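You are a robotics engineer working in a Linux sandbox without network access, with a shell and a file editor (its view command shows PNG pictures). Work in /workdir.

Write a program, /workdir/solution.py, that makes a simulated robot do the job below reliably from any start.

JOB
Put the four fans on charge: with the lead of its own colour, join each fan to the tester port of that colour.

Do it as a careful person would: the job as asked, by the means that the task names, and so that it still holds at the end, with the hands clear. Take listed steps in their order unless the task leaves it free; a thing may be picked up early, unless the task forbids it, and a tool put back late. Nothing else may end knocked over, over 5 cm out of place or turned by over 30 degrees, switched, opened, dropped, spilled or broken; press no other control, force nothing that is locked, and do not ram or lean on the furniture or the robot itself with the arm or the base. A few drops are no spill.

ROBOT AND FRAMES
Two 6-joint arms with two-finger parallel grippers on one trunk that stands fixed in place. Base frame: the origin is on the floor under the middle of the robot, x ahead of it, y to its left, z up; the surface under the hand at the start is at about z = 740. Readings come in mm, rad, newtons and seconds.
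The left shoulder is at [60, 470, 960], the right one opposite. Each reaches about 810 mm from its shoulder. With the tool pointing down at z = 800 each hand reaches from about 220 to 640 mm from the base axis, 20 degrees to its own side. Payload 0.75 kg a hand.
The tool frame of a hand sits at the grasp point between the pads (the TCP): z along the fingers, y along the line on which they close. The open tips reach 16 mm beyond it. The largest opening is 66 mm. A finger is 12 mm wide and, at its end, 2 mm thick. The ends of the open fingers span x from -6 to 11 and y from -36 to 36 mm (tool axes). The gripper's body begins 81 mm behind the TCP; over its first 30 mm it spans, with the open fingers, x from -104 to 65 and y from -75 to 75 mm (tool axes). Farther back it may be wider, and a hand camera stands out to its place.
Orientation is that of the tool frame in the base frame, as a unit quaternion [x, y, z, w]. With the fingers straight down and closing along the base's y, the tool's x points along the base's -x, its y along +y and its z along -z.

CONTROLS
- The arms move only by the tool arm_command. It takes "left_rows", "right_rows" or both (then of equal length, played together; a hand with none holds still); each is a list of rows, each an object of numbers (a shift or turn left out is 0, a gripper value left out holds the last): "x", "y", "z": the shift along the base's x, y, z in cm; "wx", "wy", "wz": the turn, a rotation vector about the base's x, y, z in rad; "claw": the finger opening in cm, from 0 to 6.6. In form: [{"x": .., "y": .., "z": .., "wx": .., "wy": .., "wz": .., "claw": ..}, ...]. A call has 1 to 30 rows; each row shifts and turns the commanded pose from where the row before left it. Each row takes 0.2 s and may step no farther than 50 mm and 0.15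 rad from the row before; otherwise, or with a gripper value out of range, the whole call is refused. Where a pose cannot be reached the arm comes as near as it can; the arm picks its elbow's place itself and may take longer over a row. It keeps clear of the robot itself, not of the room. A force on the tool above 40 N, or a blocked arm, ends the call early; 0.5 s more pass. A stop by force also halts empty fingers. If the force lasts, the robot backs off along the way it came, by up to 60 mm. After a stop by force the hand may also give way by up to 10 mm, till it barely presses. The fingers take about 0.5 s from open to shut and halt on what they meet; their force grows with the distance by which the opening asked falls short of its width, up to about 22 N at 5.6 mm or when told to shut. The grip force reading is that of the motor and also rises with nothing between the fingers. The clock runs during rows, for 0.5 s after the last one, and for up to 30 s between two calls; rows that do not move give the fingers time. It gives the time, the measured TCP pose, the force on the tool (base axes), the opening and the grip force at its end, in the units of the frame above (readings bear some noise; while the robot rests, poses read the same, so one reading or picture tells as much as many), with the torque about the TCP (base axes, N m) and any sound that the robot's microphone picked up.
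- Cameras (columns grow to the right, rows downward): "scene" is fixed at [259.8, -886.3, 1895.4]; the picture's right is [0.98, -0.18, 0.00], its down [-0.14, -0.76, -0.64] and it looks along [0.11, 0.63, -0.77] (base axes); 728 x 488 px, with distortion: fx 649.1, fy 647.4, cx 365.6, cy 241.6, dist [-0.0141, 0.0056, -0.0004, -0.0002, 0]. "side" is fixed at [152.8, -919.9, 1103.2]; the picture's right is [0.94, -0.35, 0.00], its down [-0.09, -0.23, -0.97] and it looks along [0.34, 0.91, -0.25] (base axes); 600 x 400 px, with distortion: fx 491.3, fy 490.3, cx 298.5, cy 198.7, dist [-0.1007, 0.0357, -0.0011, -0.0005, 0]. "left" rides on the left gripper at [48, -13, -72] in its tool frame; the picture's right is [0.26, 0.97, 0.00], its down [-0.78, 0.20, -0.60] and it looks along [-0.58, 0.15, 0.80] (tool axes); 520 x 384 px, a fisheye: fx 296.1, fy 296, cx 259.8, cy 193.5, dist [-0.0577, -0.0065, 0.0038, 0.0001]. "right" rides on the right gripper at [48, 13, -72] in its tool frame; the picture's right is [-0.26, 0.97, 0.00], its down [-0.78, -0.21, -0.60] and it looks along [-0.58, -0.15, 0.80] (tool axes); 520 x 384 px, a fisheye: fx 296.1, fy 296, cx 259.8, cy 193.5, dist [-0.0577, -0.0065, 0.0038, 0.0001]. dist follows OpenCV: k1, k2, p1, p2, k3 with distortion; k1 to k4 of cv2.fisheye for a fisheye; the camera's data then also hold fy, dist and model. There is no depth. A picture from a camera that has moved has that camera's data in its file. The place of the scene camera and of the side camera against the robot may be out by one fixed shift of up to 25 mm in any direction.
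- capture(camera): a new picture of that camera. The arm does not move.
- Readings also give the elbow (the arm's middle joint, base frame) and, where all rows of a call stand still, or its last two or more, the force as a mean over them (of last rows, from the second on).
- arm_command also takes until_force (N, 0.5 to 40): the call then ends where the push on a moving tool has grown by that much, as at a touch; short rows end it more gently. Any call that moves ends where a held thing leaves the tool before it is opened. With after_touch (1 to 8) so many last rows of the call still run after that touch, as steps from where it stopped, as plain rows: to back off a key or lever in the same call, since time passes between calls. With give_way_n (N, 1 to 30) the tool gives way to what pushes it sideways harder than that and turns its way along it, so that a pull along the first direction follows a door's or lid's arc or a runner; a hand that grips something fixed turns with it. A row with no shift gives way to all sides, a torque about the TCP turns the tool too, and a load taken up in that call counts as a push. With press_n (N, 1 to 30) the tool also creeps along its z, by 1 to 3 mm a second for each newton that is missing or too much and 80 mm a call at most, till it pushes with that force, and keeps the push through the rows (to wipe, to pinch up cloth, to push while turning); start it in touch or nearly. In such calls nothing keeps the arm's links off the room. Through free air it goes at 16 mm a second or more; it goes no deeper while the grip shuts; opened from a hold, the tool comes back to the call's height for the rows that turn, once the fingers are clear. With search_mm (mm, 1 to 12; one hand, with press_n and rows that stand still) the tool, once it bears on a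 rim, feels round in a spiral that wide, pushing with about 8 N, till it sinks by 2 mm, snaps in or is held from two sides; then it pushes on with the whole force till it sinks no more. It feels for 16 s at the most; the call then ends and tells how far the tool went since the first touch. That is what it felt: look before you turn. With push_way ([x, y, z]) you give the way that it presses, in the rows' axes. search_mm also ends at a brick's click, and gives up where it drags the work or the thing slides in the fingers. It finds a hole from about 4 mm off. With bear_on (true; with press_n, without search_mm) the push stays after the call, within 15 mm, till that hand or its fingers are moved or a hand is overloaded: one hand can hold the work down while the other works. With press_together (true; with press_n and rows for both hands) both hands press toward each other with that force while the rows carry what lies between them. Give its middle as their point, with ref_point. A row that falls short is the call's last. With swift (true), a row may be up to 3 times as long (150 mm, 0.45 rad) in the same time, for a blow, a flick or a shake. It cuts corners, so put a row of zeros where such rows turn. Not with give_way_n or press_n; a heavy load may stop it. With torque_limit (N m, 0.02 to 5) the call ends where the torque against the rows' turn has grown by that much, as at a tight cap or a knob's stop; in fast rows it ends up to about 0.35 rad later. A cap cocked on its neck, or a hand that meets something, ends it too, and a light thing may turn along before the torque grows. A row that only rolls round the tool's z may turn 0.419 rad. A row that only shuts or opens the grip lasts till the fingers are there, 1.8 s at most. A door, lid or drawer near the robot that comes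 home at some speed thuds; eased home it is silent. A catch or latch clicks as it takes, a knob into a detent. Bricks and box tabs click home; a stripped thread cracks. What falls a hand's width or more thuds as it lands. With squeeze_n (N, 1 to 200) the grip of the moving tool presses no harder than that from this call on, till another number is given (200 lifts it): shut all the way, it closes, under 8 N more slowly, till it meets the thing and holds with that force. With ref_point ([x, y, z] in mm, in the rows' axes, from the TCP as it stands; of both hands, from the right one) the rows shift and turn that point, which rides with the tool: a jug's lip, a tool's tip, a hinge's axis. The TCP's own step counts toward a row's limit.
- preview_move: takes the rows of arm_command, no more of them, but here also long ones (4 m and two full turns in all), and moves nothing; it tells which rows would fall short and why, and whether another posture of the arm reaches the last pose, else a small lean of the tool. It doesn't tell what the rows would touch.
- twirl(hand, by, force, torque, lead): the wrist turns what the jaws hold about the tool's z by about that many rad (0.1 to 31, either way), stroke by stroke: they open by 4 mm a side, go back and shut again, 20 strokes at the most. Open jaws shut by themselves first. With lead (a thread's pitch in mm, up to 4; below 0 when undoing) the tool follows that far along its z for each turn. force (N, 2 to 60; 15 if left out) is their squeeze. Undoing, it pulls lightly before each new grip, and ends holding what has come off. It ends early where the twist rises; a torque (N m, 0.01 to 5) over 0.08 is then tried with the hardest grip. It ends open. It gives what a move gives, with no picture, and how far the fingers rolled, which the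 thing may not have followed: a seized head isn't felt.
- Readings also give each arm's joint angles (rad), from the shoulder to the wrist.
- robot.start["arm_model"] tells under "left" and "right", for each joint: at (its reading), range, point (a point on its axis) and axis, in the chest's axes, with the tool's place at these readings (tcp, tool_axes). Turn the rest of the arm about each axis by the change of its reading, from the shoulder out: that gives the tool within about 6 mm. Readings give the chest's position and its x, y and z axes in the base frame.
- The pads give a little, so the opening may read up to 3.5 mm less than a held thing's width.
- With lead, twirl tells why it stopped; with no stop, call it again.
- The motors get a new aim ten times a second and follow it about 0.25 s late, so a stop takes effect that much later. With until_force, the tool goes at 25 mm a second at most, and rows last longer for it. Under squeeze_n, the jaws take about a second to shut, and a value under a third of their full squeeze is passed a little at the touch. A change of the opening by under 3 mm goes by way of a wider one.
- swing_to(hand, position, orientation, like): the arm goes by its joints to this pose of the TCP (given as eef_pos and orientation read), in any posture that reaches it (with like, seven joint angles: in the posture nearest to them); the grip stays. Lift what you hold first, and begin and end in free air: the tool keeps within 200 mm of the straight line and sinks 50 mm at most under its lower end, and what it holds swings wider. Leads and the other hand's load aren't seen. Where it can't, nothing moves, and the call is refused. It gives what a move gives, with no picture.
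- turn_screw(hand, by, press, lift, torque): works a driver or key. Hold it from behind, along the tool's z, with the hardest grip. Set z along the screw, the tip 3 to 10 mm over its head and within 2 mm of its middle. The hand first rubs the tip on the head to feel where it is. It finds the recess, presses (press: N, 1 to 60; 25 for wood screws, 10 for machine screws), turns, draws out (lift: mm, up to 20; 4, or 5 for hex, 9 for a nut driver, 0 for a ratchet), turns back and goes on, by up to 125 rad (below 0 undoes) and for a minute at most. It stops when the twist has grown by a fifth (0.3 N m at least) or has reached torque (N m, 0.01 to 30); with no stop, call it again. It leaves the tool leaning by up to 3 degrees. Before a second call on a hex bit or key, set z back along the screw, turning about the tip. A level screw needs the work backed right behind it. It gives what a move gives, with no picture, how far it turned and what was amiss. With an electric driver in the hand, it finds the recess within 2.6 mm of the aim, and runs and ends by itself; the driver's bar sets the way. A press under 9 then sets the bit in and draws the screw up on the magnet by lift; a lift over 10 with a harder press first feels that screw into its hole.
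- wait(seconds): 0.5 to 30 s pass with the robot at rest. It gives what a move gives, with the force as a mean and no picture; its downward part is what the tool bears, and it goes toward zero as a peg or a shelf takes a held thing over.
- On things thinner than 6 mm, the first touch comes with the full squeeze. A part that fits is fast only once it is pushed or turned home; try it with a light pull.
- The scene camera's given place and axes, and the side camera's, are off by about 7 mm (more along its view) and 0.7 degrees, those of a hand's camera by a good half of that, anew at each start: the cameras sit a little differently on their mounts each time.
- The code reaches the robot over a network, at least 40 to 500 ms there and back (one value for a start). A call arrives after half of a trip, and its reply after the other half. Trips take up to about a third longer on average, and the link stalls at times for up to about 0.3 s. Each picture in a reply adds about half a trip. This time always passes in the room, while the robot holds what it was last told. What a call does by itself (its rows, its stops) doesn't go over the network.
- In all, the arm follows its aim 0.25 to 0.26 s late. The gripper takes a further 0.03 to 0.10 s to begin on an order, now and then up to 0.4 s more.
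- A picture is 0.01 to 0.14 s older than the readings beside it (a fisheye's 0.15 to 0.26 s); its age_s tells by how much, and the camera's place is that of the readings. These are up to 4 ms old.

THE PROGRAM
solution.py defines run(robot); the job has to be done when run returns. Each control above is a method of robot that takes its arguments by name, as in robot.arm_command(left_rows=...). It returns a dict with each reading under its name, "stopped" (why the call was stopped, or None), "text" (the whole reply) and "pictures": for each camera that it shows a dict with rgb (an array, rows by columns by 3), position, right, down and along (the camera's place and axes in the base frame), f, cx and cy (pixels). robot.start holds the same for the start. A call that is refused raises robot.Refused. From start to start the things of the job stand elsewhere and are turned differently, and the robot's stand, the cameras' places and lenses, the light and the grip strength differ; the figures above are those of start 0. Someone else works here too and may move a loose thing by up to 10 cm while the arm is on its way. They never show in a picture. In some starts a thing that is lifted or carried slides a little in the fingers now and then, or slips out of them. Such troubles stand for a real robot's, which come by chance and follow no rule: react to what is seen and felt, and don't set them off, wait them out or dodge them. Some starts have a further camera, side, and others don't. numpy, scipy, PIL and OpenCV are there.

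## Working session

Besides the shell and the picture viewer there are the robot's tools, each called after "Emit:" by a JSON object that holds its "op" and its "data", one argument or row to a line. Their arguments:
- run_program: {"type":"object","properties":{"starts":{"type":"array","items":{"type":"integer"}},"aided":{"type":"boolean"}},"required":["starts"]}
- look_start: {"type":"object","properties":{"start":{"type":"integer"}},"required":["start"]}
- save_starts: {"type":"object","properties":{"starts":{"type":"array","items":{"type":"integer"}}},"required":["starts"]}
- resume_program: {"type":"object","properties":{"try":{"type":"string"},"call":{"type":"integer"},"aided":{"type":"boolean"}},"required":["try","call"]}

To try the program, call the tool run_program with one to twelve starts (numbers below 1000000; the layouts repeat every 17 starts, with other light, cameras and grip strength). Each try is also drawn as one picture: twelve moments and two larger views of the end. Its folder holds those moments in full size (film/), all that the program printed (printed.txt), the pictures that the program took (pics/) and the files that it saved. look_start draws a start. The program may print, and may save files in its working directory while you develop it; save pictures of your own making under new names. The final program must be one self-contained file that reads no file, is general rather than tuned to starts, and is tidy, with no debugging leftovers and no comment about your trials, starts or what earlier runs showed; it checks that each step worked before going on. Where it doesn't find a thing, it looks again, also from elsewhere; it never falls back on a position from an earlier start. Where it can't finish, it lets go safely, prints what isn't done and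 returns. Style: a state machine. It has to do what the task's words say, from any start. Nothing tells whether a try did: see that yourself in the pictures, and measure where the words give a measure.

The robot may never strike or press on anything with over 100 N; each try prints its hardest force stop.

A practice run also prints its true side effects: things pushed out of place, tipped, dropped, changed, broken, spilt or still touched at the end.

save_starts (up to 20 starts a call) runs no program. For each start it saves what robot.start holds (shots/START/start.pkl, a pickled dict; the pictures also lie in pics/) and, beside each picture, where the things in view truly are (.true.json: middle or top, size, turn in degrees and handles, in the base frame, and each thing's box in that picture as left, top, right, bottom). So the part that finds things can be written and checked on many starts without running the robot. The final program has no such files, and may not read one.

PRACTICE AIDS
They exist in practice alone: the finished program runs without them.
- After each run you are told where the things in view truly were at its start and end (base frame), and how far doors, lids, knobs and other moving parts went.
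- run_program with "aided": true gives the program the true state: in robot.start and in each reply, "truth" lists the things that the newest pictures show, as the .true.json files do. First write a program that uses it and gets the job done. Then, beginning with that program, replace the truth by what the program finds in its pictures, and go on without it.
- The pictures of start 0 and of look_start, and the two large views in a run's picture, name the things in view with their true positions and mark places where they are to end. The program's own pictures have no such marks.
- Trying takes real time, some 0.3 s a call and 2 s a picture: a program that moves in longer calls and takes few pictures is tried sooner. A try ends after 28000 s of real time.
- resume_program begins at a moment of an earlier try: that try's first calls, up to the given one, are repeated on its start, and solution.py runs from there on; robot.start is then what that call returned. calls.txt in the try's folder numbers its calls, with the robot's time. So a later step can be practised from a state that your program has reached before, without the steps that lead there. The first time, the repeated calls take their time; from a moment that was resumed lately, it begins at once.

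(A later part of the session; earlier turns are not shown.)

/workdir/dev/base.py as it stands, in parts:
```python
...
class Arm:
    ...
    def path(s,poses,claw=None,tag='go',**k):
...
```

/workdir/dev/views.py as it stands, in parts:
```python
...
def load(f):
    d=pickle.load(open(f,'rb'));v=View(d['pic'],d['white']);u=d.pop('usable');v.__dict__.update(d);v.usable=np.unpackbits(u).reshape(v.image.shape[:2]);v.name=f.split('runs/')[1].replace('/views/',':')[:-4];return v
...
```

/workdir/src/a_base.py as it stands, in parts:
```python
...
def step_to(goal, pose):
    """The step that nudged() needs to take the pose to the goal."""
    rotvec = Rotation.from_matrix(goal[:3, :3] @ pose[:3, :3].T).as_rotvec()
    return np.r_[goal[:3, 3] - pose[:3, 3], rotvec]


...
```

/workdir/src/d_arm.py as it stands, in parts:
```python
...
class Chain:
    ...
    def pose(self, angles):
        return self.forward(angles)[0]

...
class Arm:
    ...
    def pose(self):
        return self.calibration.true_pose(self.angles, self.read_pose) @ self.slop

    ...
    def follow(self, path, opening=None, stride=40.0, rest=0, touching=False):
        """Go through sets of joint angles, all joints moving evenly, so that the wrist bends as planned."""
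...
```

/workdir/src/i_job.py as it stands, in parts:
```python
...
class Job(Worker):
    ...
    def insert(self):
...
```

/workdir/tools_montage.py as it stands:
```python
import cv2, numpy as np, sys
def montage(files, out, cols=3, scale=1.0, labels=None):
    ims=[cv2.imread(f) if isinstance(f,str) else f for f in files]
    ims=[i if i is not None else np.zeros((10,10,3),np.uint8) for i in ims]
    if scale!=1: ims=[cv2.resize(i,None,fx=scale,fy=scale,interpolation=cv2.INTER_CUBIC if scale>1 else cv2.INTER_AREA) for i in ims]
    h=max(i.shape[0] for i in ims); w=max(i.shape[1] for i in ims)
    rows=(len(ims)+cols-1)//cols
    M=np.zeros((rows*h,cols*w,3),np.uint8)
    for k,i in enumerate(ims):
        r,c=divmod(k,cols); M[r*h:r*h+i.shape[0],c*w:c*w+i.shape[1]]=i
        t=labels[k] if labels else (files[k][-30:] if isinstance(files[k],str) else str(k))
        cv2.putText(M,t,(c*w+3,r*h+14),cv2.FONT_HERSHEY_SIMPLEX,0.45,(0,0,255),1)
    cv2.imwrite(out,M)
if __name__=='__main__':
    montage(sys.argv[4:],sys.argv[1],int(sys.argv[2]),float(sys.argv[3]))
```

```bash
cd /workdir && bash dev/brief.sh 042_start74 | cut -c1-420 | head -50; cat dev/lib.py | head -40; ls dev
```

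```text
#### 042_start74
......
41 gw(0.0) A41[gw 45,320,5 y12]. pick43[45,320,4 y13 s1.00 del l] g14.9 !56:reach goFAIL[-85, 125, 26] relocate56 handy[45,425 y45] gomiss[3, -6, 10]
62 gw(1.5). A64[gw 47,428,5 y41]. pick66[48,429,3 y41 s1.00 del l] !71:STOP g15.0 gomiss[-4, 5, -6] draw_out IN
92 pw(0.0) A92[pw 149,363,4 y19]. pick95[153,372,3 y-7 s1.00 del l] g15.1 !104:reach goFAIL[-86, 42, 26] relocate104 handy[70,375 y0] gomiss[4, 5, 11]
111 pw(1.5) gomiss[0, 3, 8]. A113[pw 69,370,5 y18]. pick115[70,370,4 y17 s0.92 del l] !120:STOP g14.9 gomiss[-6, -6, -9] IN
139 yw(0.0) A139[yw 7,-256,3 y25]. pick142[10,-254,4 y25 s1.00 del r] !147:STOP g15.1 !151:reach goFAIL[-82, -125, 26] relocate151 handy[-55,-275 y90] gomiss[3, -1, 9]
158 yw(1.5). A160[yw -53,-273,3 y86]. pick162[-52,-270,4 y86 s0.89 del r] !167:STOP g14.7 !172:reach goFAIL[-83, -125, 26] relocate172 handy[-80,-300 y135] gomiss[6, 6, 16] !176:STOP
179 yw(3.0). A181[yw -73,-302,8 y127 p0 r88].. shows:ywT pick186[-73,-302,8 y127 p0 r88 s0.77 del r] g7.9 A195[yw -73,-300,8 y126 p1 r89] !198:reach goFAIL[-70, -306, 40]
198 yw(4.2). A201[yw -72,-301,8 y122 p-1 r88]. !205:reach goFAIL[-68, -304, 38]
205 yw(5.2) A205[yw -71,-299,8 y122 p1 r89] !206:reach goFAIL[-68, -304, 38]
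206 yw(6.2) A206[yw -71,-299,8 y122 p1 r89] !207:reach goFAIL[-68, -304, 38]
207 yw(7.2) A207[yw -71,-299,8 y122 p1 r89] !208:reach goFAIL[-68, -304, 38]
208 bw(0.0) A208[bw 94,-367,5 y0] gomiss[1, 4, 7]. pick212[92,-366,5 y-4 s1.00 del r] blind gFAIL0.0
221 bw(1.0). A223[bw 96,-354,5 y1]. pick225[98,-354,6 y1 s1.00 del r] g14.8 !233:reach goFAIL[-88, -42, 26] relocate233 handy[45,-350 y0] gomiss[5, 1, 10]
239 bw(2.5). A241[bw 46,-346,4 y-24]. free243[47,-346,11 y-23 p16 r-6 s0.78 fre r] drag[140, -346]
247 bw(3.0).. A251[bw 52,-342,4 y-28]. free253[52,-344,9 y-24 p18 r-8 s0.86 fre r] drag[144, -343]
257 bw(3.5).. A261[bw 56,-340,3 y-24]. free263[56,-340,8 y-22 p13 r-1 s0.89 fre r] drag[151, -339]
267 bw(4.0). A269[bw 91,-335,6 y-13]. pick271[93,-336,9 y-13 s0.92 del r] g14.9 !279:reach goFAIL[-83, -42, 26] relocate279 handy[45,-425 y-45] gomiss[9, -1, 15]
285 bw(5.5) gomiss[8, -5, 10]. gomiss[8, -4, 12]. A289[bw 33,-415,4 y-45] gomiss[9, -2, 14]. pick291[35,-416,7 y-44 s0.92 del r] g15.0 !299:reach goFAIL[-85, -42, 26] relocate299 handy[-5,-475 y-68] gomiss[6, 1, 18]
305 bw(7.0) gomiss[8, -5, 1].. A309[bw -7,-473,4 y-65] gomiss[3, 4, 7]. pick311[-5,-476,7 y-65 s0.92 del r] g14.9 gomiss[0, -4, -19] MISS !337:reach !339:reach !341:reach !342:reach !344:reach !347:reach !349:reach !352:reach relocate352 handy[-5,-400 y-45] gomiss[33, -11, 17] !355:STOP
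358 yw(8.2) A358[yw -38,-288,3 y63] gomiss[-12, -14, -38].. free363[-38,-293,3 y68 s0.75 fre r] drag[-11, -356]
367 yw(8.7) gomiss[4, -17, -38]. A369[yw -40,-294,3 y68] gomiss[-9, -14, -39].. free374[-39,-294,3 y68 s0.75 fre r] drag[-16, -317]
378 yw(9.2) gomiss[4, -14, -33]. A380[yw -40,-294,4 y68] gomiss[-3, -11, -34].. free385[-39,-293,3 y68 s0.97 fre r] drag[-16, -317]
389 yw(9.7) gomiss[7, -12, -32]. A391[yw -39,-294,4 y68] gomiss[-9, -13, -40].. free396[-39,-293,2 y68 s0.75 fre r] drag[-16, -318]
400 yw(10.2) gomiss[5, -12, -29]. A402[yw -13,-299,3 y52] gomiss[-9, -13, -41].. A407[yw -39,-293,4 y69] gomiss[-8, -12, -30].. free412[-39,-294,4 y68 s0.97 fre r] drag[-15, -318]
416 yw(11.2) gomiss[2, -15, -37]. A418[yw -15,-301,8 y57 p-25 r92] gomiss[-24, -13, -43].. shows:ywT pick423[-15,-301,8 y57 p-25 r92 s0.80 del r] !426:reach NOSTRADDLE !429:reach
429 bw(8.5) A429[bw -2,-320,4 y0] !430:reach goFAIL[-8, -320, 37]
430 bw(9.5) A430[bw -2,-320,4 y0] !431:reach goFAIL[-8, -320, 37]
431 bw(10.5) A431[bw -2,-320,4 y0] !432:reach goFAIL[-8, -320, 37]
432 bw(11.5) A432[bw -2,-320,4 y0] !433:reach goFAIL[-8, -320, 37] !434:reach goFAIL[-81, -341, 131] !435:reach goFAIL[-67, -495, 290] !436:reach goFAIL[-67, -495, 290] !437:STOP goFAIL[-67, -495, 290] gomiss[13, -13, -33]. gomiss[2, -10, -38].
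444 bn(0.0) A444[bn -2,-327,4 y4] gomiss[-8, -3, -35].. free449[1,-327,3 y4 s1.00 fre r] drag[68, -403] gomiss[-1, -9, -42].
455 bn(0.5) A455[bn -1,-326,4 y3] gomiss[-7, -1, -24].. free460[0,-327,4 y4 s0.97 fre r] drag[67, -400] gomiss[-1, -9, -43].
466 bn(1.0) A466[bn -1,-326,4 y3] gomiss[-7, -1, -21].. free471[0,-327,4 y4 s0.97 fre r] drag[68, -400] gomiss[0, -9, -43].
477 bn(1.5) A477[bn -2,-326,4 y3] gomiss[-8, 0, -24].. free482[0,-327,4 y4 s1.00 fre r] drag[68, -403] gomiss[-2, -9, -44].
488 bn(2.0) A488[bn -1,-326,4 y3] gomiss[-7, -1, -22].. free493[1,-327,4 y4 s0.97 fre r] drag[67, -403] gomiss[0, -10, -42].
499 bn(2.5) A499[bn -2,-326,4 y3] gomiss[-4, 0, -23].. free504[1,-327,4 y4 s1.00 fre r] drag[67, -401] gomiss[-1, -10, -44].
510 bn(3.0) A510[bn -2,-326,4 y3] gomiss[-8, -3, -21].. free515[0,-327,5 y4 s0.97 fre r] drag[68, -401] gomiss[0, -8, -41].
521 bn(3.5) A521[bn -1,-326,4 y2] gomiss[-5, 0, -22].. free526[1,-327,4 y4 s0.97 fre r] drag[68, -400] gomiss[-1, -9, -43].
532 bn(4.0) A532[bn -1,-326,4 y3] gomiss[-8, -3, -25].. free537[0,-327,5 y4 s1.00 fre r] drag[65, -403] gomiss[-1, -8, -43].
543 bn(4.5) A543[bn -1,-326,4 y4] gomiss[-5, 0, -22].. free548[1,-327,4 y5 s1.00 fre r] drag[68, -401] gomiss[-2, -8, -43].
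554 bn(5.0) A554[bn -2,-326,4 y3] gomiss[-5, -2, -23].. free559[1,-327,4 y4 s1.00 fre r] drag[68, -400] gomiss[-1, -8, -43].
565 bn(5.5) A565[bn -1,-326,4 y3] gomiss[-6, -1, -22].. free570[0,-327,4 y4 s1.00 fre r] drag[67, -400] gomiss[0, -10, -44].
576 bn(6.0) A576[bn -1,-326,4 y4] gomiss[-7, -1, -21].. free581[0,-327,4 y4 s1.00 fre r] drag[68, -400] gomiss[-1, -9, -44].
587 bn(6.5) A587[bn -1,-326,4 y4] gomiss[-7, -2, -24].. free592[0,-327,4 y4 s1.00 fre r] drag[68, -402] gomiss[-1, -10, -44].
598 bn(7.0) A598[bn -1,-326,4 y3] gomiss[-8, -2, -25].. free603[0,-327,4 y5 s0.97 fre r] drag[67, -402] gomiss[-1, -11, -43].
609 bn(7.5) A609[bn -2,-326,4 y3] gomiss[-7, 0, -21].. free614[1,-327,4 y4 s1.00 fre r] drag[66, -401] gomiss[-1, -9, -45].
620 yn(0.0) A620[yn -41,-293,5 y69] gomiss[-27, -8, -43].. A625[yn -12,-305,3 y52] gomiss[-13, -8, -40].. free630[-12,-306,1 y53 s0.72 fre r] drag[-8, -338] gomiss[3, -10, -39].
636 yn(1.0) A636[yn -14,-308,3 y54] gomiss[-13, -7, -39].. free641[-12,-306,1 y54 s1.00 fre r] drag[-6, -337] gomiss[2, -11, -39].
647 yn(1.5) A647[yn -14,-308,3 y54] gomiss[-9, -6, -41].. free652[-12,-306,1 y54 s0.97 fre r] drag[-8, -339] gomiss[1, -12, -38].
import glob,sys
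sys.path.insert(0,'/workdir')
for _f in sorted(glob.glob('/workdir/src/*.py')):
    exec(compile(open(_f).read(),_f,'exec'))
np.set_printoptions(precision=2,suppress=True,linewidth=200)
import pickle
from tools_montage import montage
def bgr(view,sc=1): return cv2.resize(np.clip(view.image[...,::-1]*190,0,255).astype(np.uint8),None,fx=sc,fy=sc,interpolation=cv2.INTER_CUBIC)
def dots(im,px,sc,col,r=1):
    for u in px: cv2.circle(im,tuple(np.round((u+.5)*sc-.5).astype(int).tolist()),r,col,-1)
def overlay(view,edges,cam,fit,sc=2,im=None):
    im=bgr(view,sc) if im is None else im;px=edges.outline(view,cam)[0]
    dots(im,px[fit.matched],sc,(0,255,0));dots(im,px[fit.seen&~fit.matched],sc,(0,0,255));return im
class Rec:
    def __init__(s,robot): s.r=robot;s.start=robot.start;s.Refused=robot.Refused;s.log=[('start',{},robot.start)]
    def __getattr__(s,n):
        def f(**k):
            r=getattr(s.r,n)(**k);s.log.append((n,k,r));return r
        return f
    def dump(s): pickle.dump(s.log,open('log.pkl','wb'))
def draw_plug(im,view,p,sc,cam=None):
    cam=view.pose if cam is None else cam
    loc=inverse(p.pose)@cam;sh=PLUGS[p.kind]
    dots(im,plug_edges(sh,p.colour,loc[:3,3]).outline(view,loc)[0],sc,(0,0,255))
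    u=(view.project([[20,0,0],[40,0,0]],loc)*sc).astype(int);cv2.line(im,tuple(u[0].tolist()),tuple(u[1].tolist()),(0,255,255),1)
    cv2.putText(im,'%s%.2f'%(p.kind[0],p.score),tuple(u[1].tolist()),0,.45,(255,255,255))
__pycache__
ba0.pkl
ba0.py
ba004.pkl
ba1.py
ba2.py
base.py
brief.sh
cam.py
caps004.pkl
ck_a.pkl
ck_b.pkl
ck_c.pkl
ck_d.pkl
ck_e.pkl
col.py
crop.py
data.py
ed.py
exp.py
fcs.pkl
fing.py
fing2.py
fing3.py
fr.py
harness.py
kin.py
lib.py
off.py
res.sh
stiff.py
stub.py
t1.py
t10.py
t11.py
t12.py
t13.py
t14.py
t15.py
t16.py
t17.py
t18.py
t19.py
t2.py
t20.py
t21.py
t22.py
t23.py
t24.py
t25.py
t26.py
t27.py
t28.py
t3.py
t30.py
t31.py
t32.py
t33.py
t4.py
t5.py
t6.py
t7.py
t8.py
t9.py
views.py
vis.py
x3.sh
x_fan.py
x_top2.py
x_top3.py
x_topple.py
```

```bash
cd /workdir && cat > dev/t34.py <<'E'
import sys;sys.path.insert(0,'/workdir/dev')
from lib import *
rows=[]
for f in sorted(glob.glob('/workdir/runs/0[234]*/follow.txt')):
    for l in open(f):
        v=np.array(l.split(),float)
        if len(v)>=25: rows.append((f.split('/')[-2],v[0],v[19:25]))
print(len(rows))
big=[r for r in rows if r[2][2]>2.3]
for r in sorted(big,key=lambda r:-r[2][2])[:30]:print(r)
job,name=pickle.load(open(sorted(glob.glob('/workdir/runs/042_start74/ck/*.pkl'))[3],'rb'))
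arm=job.arms['right'];print(arm.chain.limits,job.room.stand_edge,job.bench_place)
E
python3 dev/t34.py; cat runs/043*/out.txt | head -30
```

```text
4137
('042_start79', np.float64(1.0), array([ 0.17,  0.17,  2.73, -2.22,  0.52, -2.26]))
('042_start79', np.float64(1.0), array([ 0.14,  0.17,  2.73, -2.28,  0.51, -2.23]))
('042_start79', np.float64(1.0), array([ 0.09,  0.16,  2.72, -2.38,  0.48, -2.23]))
('042_start79', np.float64(1.0), array([ 0.08,  0.18,  2.72, -2.44,  0.48, -2.17]))
('042_start79', np.float64(1.0), array([ 0.07,  0.17,  2.72, -2.41,  0.47, -2.21]))
('042_start79', np.float64(1.0), array([ 0.12,  0.34,  2.72, -2.48,  0.63, -2.01]))
('042_start79', np.float64(1.0), array([ 0.07,  0.34,  2.71, -2.6 ,  0.62, -2.  ]))
('042_start79', np.float64(1.0), array([ 0.07,  0.33,  2.71, -2.59,  0.62, -2.01]))
('042_start79', np.float64(1.0), array([ 0.15,  0.33,  2.71, -2.43,  0.62, -2.02]))
('042_start79', np.float64(1.0), array([ 0.07,  0.18,  2.71, -2.4 ,  0.48, -2.22]))
('042_start79', np.float64(1.0), array([ 0.05,  0.33,  2.7 , -2.58,  0.6 , -2.03]))
('042_start79', np.float64(1.0), array([ 0.06,  0.34,  2.7 , -2.58,  0.6 , -2.03]))
('042_start79', np.float64(1.0), array([ 0.13,  0.22,  2.7 , -2.35,  0.53, -2.17]))
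('039_start51', np.float64(1.0), array([-0.26,  0.55,  2.7 ,  2.21,  1.32, -1.62]))
('039_start51', np.float64(1.0), array([-0.26,  0.55,  2.7 ,  2.22,  1.34, -1.64]))
('042_start79', np.float64(1.0), array([ 0.46,  0.24,  2.7 , -1.68,  0.73, -2.33]))
('042_start79', np.float64(1.0), array([ 0.47,  0.25,  2.69, -1.65,  0.75, -2.33]))
('028_start51', np.float64(1.0), array([-0.16,  0.06,  2.69, -2.91,  0.22, -1.9 ]))
('042_start79', np.float64(1.0), array([ 0.07,  0.23,  2.69, -2.48,  0.51, -2.14]))
('042_start79', np.float64(1.0), array([ 0.16,  0.22,  2.69, -2.27,  0.53, -2.21]))
('042_start79', np.float64(1.0), array([ 0.08,  0.22,  2.69, -2.44,  0.51, -2.17]))
('042_start79', np.float64(1.0), array([ 0.46,  0.38,  2.68, -1.8 ,  0.75, -2.14]))
('028_start51', np.float64(1.0), array([ 0.19,  0.3 ,  2.68, -2.56,  0.46, -1.91]))
('042_start79', np.float64(1.0), array([ 0.07,  0.24,  2.68, -2.46,  0.51, -2.15]))
('042_start79', np.float64(1.0), array([ 0.45,  0.39,  2.68, -1.8 ,  0.76, -2.13]))
('042_start79', np.float64(1.0), array([ 0.07,  0.23,  2.68, -2.47,  0.52, -2.15]))
('042_start74', np.float64(-1.0), array([0.37, 0.28, 2.67, 1.84, 0.62, 2.34]))
('028_start51', np.float64(1.0), array([ 0.16,  0.11,  2.67, -2.31,  0.22, -2.22]))
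('042_start79', np.float64(1.0), array([ 0.44,  0.28,  2.67, -1.69,  0.71, -2.32]))
('042_start79', np.float64(1.0), array([ 0.44,  0.29,  2.66, -1.69,  0.74, -2.3 ]))
[[-2.75  2.75]
 [-1.8   1.2 ]
 [ 0.43  2.71]
 [-2.93  2.93]
 [ 0.13  2.1 ]
 [-2.95  2.95]] -171.84011860880105 [366.84  74.64 740.  ]
left hand would fall short: row 2 (row 2: the arm would meet the robot's body; short by 99.0 mm and 0.0 rad; no clear posture reaches the last pose from here)
left 175 32 744 ["row 2 (row 2: the arm would meet the robot's body; short by 99.0 mm and 0.0 rad; no clear posture reaches the last pose from here"]
left 175 32 767 ["row 2 (row 2: the arm would meet the robot's body; short by 99.0 mm and 0.0 rad; no clear posture reaches the last pose from here"]
left 175 32 790 ["row 2 (row 2: the arm would meet the robot's body; short by 42.0 mm and 0.0 rad; no clear posture reaches the last pose from here"]
left 175 32 810 ["row 2 (row 2: the arm would meet the robot's body; short by 16.0 mm and 0.0 rad; no clear posture reaches the last pose from here"]
left 175 32 830 []
left 175 24 744 ["row 2 (row 2: the arm would meet the robot's body; short by 91.0 mm and 0.0 rad; no clear posture reaches the last pose from here"]
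left 175 24 767 ["row 2 (row 2: the arm would meet the robot's body; short by 84.0 mm and 0.0 rad; no clear posture reaches the last pose from here"]
left 175 24 790 ["row 2 (row 2: the arm would meet the robot's body; short by 26.0 mm and 0.0 rad; no clear posture reaches the last pose from here"]
left 175 24 810 ["row 2 (row 2: the arm would meet the robot's body; short by 11.0 mm and 0.0 rad; no clear posture reaches the last pose from here"]
left 175 24 830 []
left 92 32 744 ["row 2 (row 2: the arm would meet the robot's body; short by 99.0 mm and 0.0 rad; no clear posture reaches the last pose from here"]
left 92 32 767 ["row 2 (row 2: the arm would meet the robot's body; short by 99.0 mm and 0.0 rad; no clear posture reaches the last pose from here"]
left 92 32 790 ["row 2 (row 2: the arm would meet the robot's body; short by 42.0 mm and 0.0 rad; no clear posture reaches the last pose from here"]
left 92 32 810 ["row 2 (row 2: the arm would meet the robot's body; short by 16.0 mm and 0.0 rad; no clear posture reaches the last pose from here"]
left 92 32 830 []
left 92 24 744 ["row 2 (row 2: the arm would meet the robot's body; short by 91.0 mm and 0.0 rad; no clear posture reaches the last pose from here"]
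left 92 24 767 ["row 2 (row 2: the arm would meet the robot's body; short by 83.0 mm and 0.0 rad; no clear posture reaches the last pose from here"]
left 92 24 790 ["row 2 (row 2: the arm would meet the robot's body; short by 26.0 mm and 0.0 rad; no clear posture reaches the last pose from here"]
left 92 24 810 ["row 2 (row 2: the arm would meet the robot's body; short by 11.0 mm and 0.0 rad; no clear posture reaches the last pose from here"]
left 92 24 830 []
right hand would fall short: row 2 (row 2: the arm would meet the robot's body; short by 99.0 mm and 0.0 rad; no clear posture reaches the last pose from here)
right -75 32 744 ["row 2 (row 2: the arm would meet the robot's body; short by 99.0 mm and 0.0 rad; no clear posture reaches the last pose from here"]
right -75 32 767 ["row 2 (row 2: the arm would meet the robot's body; short by 99.0 mm and 0.0 rad; no clear posture reaches the last pose from here"]
right -75 32 790 ["row 2 (row 2: the arm would meet the robot's body; short by 34.0 mm and 0.0 rad; no clear posture reaches the last pose from here"]
right -75 32 810 ["row 2 (row 2: the arm would meet the robot's body; short by 14.0 mm and 0.0 rad; no clear posture reaches the last pose from here"]
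right -75 32 830 []
right -75 24 744 ["row 2 (row 2: the arm would meet the robot's body; short by 91.0 mm and 0.0 rad; no clear posture reaches the last pose from here"]
right -75 24 767 ["row 2 (row 2: the arm would meet the robot's body; short by 79.0 mm and 0.0 rad; no clear posture reaches the last pose from here"]
right -75 24 790 ["row 2 (row 2: the arm would meet the robot's body; short by 25.0 mm and 0.0 rad; no clear posture reaches the last pose from here"]
```

```bash
cd /workdir && bash dev/brief.sh 042_start79 | cut -c1-330 | head -70; cat > dev/t35.py <<'E'
import sys;sys.path.insert(0,'/workdir/dev')
from lib import *
job,name=pickle.load(open(sorted(glob.glob('/workdir/runs/042_start73/ck/*.pkl'))[3],'rb'))
ch={1:job.arms['left'].chain,-1:job.arms['right'].chain}
for f in sorted(glob.glob('/workdir/runs/042*/follow.txt')):
    m=[]
    for l in open(f):
        v=np.array(l.split(),float);c=ch[int(v[0])]
        s=step_to(c.pose(v[7:13]),c.pose(v[19:25]));m.append((np.linalg.norm(s[:3]),np.linalg.norm(s[3:])))
    m=np.array(m);print(f[14:25],len(m),np.percentile(m[:,0],[50,90,99,100]),np.percentile(m[:,1],[50,90,99,100])*1000)
E
python3 dev/t35.py
```

```text
#### 042_start79
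goFAIL[-100, -60, 150]....
35 gw(0.0) A35[gw -60,184,4 y-4]. pick38[-60,181,4 y-4 s1.00 del l] !43:STOP g14.7 draw_out IN
63 pw(0.0) A63[pw 63,422,4 y-20]. pick65[62,419,5 y-22 s0.97 del l] g14.6 IN
89 yw(0.0) A89[yw -69,-170,5 y19]. pick92[-70,-169,3 y18 s0.94 del r] g14.9 MISS IN
138 bw(0.0) A138[bw 95,-317,5 y14]. pick140[96,-317,4 y14 s1.00 rel r] g14.7 relocate147 handy[-105,-25 y90]
153 bw(0.5).. A159[bw -102,-24,4 y91]. pick162[-102,-26,7 y90 s0.78 del l] g14.7 IN.....
202 yn(0.0) A202[yn -58,-204,5 y-10]. pick204[-53,-215,2 y-8 s0.94 del l] NOSTRADDLE.....
234 yn(1.0) A234[yn -55,-214,2 y-8]. pick236[-54,-214,3 y-8 s0.88 del l] g12.2 IN.....
279 bn(0.0) A279[bn 42,-290,3 y-36].. shows:bnF.....
296 bn(0.5) A296[bn -52,-94,4 y23]. A298[bn -126,-26,6 y146 p-4 r45].. A304[bn -243,70,3 y16].. A309[bn -282,195,3 y18].....
320 bn(6.0) A320[bn -63,-76,4 y-38]. pick323[-70,-77,10 y-17 p14 r10 s0.68 del r] g11.7 BADHOLD332[11,5 p22] relocate332 handy[None].....
349 bn(7.5) A349[bn -45,-78,9 y4 p21 r13].. A354[bn -46,-79,6 y4].. pick362[-45,-78,9 y1 p22 r0 s0.66 rel r] g11.8@11 relocate369 handy[None] restart375 g15.1 !383:pop unplug draw_outFAIL IN.....
409 bn(0.0) A409[bn -44,-82,3 y12]. pick413[-44,-81,8 y6 p22 r-1 s0.92 del r] g11.8 BADHOLD425[13,7 p18] IN.....
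456 pn(0.0) A456[pn -67,245,11 y38 p4 r-64]. pick458[-67,244,8 y37 p2 r-65 s0.92 del l] g7.5 A477[pn -69,242,10 y37 p6 r-70]. pick479[-68,241,13 y41 p25 r-80 s0.89 rel l] g7.4 relocate486 wring.....
509 pn(0.7) A509[pn -92,354,4 y66]. pick511[-94,347,8 y67 s0.86 del l] g12.2 BADHOLD523[15,4 p12] BADHOLD527[14,4 p12] relocate527 handy[-30,350 y68].....
543 pn(2.2) A543[pn -35,348,5 y64]. pick545[-37,345,6 y64 s0.82 del l] g11.9 IN.....
578 gn(0.0).................
614 gn(3.0).................
650 gn(6.0)............ restart675 g14.9 !683:pop unplug !684:pop draw_out IN inspect701 shows:pwT shows:pnF shows:gwT shows:pnN shows:pnF shows:ywT shows:bwT.....
721 pn(3.2)...... A733[pn -85,432,7 y104 p4 r92]. pick735[-85,429,10 y106 p10 r96 s0.84 del l] g7.8 A749[pn -84,428,11 y106 p11 r98]. pick756[-84,433,6 y112 p1 r90 s0.85 rel l] g7.2 relocate763 wring.
778 pn(3.9) A778[pn -171,356,4 y113]. pick783[-172,355,7 y113 p1 r-37 s0.89 del l] NOSTRADDLE.
804 pn(4.9) A804[pn -170,357,4 y115]. pick809[-170,354,9 y113 p2 r-38 s0.78 del l] !822:STOP NOSTRADDLE gomiss[-4, -8, 6].
828 pn(5.9) A828[pn -169,358,3 y114]. free830[-170,356,7 y114 p5 r-32 s0.88 fre l] drag[-76, 360].
836 pn(6.4) A836[pn -166,358,5 y117]. pick839[-168,359,6 y118 p6 r-20 s0.89 rel l] g12.0 relocate851 handy[-105,400 y90].
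859 pn(6.9) A859[pn -111,398,8 y91 p-6 r127]. pick864[-111,398,8 y90 p1 r-36 s0.89 del l] !867:STOP NOSTRADDLE.
873 pn(7.9) A873[pn -111,399,5 y91]. pick878[-111,398,8 y90 p1 r-36 s0.86 del l] !881:STOP NOSTRADDLE restart884 g14.7 !892:pop unplug draw_out IN.
913 pn(0.0) A913[pn -79,413,5 y73]. pick918[-80,410,10 y70 p3 r-35 s0.75 del l] !921:STOP NOSTRADDLE.
927 pn(1.0) A927[pn -80,412,8 y71 p-17 r10]. pick932[-80,412,7 y69 p0 r-37 s0.85 del l] !935:STOP NOSTRADDLE.
941 pn(2.0) A941[pn -81,412,8 y72]. free943[-80,412,7 y68 p1 r-37 s0.92 fre l] drag[10, 413].
949 pn(2.5) A949[pn -75,416,3 y66]. pick954[-75,416,8 y66 p1 r-42 s0.92 del l] !957:STOP NOSTRADDLE.
963 pn(3.5) A963[pn -76,415,7 y69]. pick968[-75,415,8 y66 p1 r-42 s0.92 del l] !971:STOP NOSTRADDLE.
977 pn(4.5) A977[pn -76,415,7 y69]. free979[-75,416,8 y66 p4 r-43 s0.89 fre l] drag[14, 417].
985 pn(5.0) A985[pn -73,419,4 y66]. pick990[-72,419,8 y66 p2 r-39 s0.86 del l] !993:STOP NOSTRADDLE.
999 pn(6.0) A999[pn -73,418,8 y67 p-6 r128]. pick1004[-73,418,9 y66 p3 r-42 s0.92 del l] !1007:STOP NOSTRADDLE.
1013 pn(7.0) A1013[pn -72,419,6 y68]. free1015[-73,417,10 y65 s0.90 fre l] drag[17, 420].
1021 pn(7.5) A1021[pn 14,419,5 y64]. pick1023[14,418,8 y64 s0.89 del l] g11.7 IN
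1048 gn(0.0) A1048[gn -73,497,3 y96]. pick1050[-73,495,4 y96 s1.00 del l] g12.0 IN inspect1073 shows:gwT shows:pwT shows:ywT shows:bwT finish1078
END seated 8 calls 1079 t 2238.8 {('blue', 'wide'): 0.5, ('yellow', 'narrow'): 1, ('blue', 'narrow'): 0, ('purple', 'narrow'): 7.5, ('green', 'narrow'): 0}
042_start73 95 [1.78 3.23 5.99 6.17] [ 5.15  8.81 13.68 15.12]
042_start74 286 [22.63 42.42 50.35 51.5 ] [ 65.97 182.21 191.07 197.12]
042_start76 86 [2.56 5.27 6.31 7.26] [ 6.7  11.74 14.93 17.65]
042_start77 127 [2.75 5.66 7.81 9.37] [ 8.92 16.04 23.32 27.81]
042_start78 84 [2.18 4.35 5.43 6.14] [ 6.33 11.68 17.52 17.6 ]
042_start79 384 [ 2.3   4.82  7.32 10.56] [ 9.12 24.11 43.51 55.09]
042_start80 92 [1.56 3.13 5.99 6.47] [ 6.03 10.58 15.61 16.11]
042_start81 96 [1.74 3.34 4.99 5.37] [ 4.82 10.01 15.13 15.76]
```

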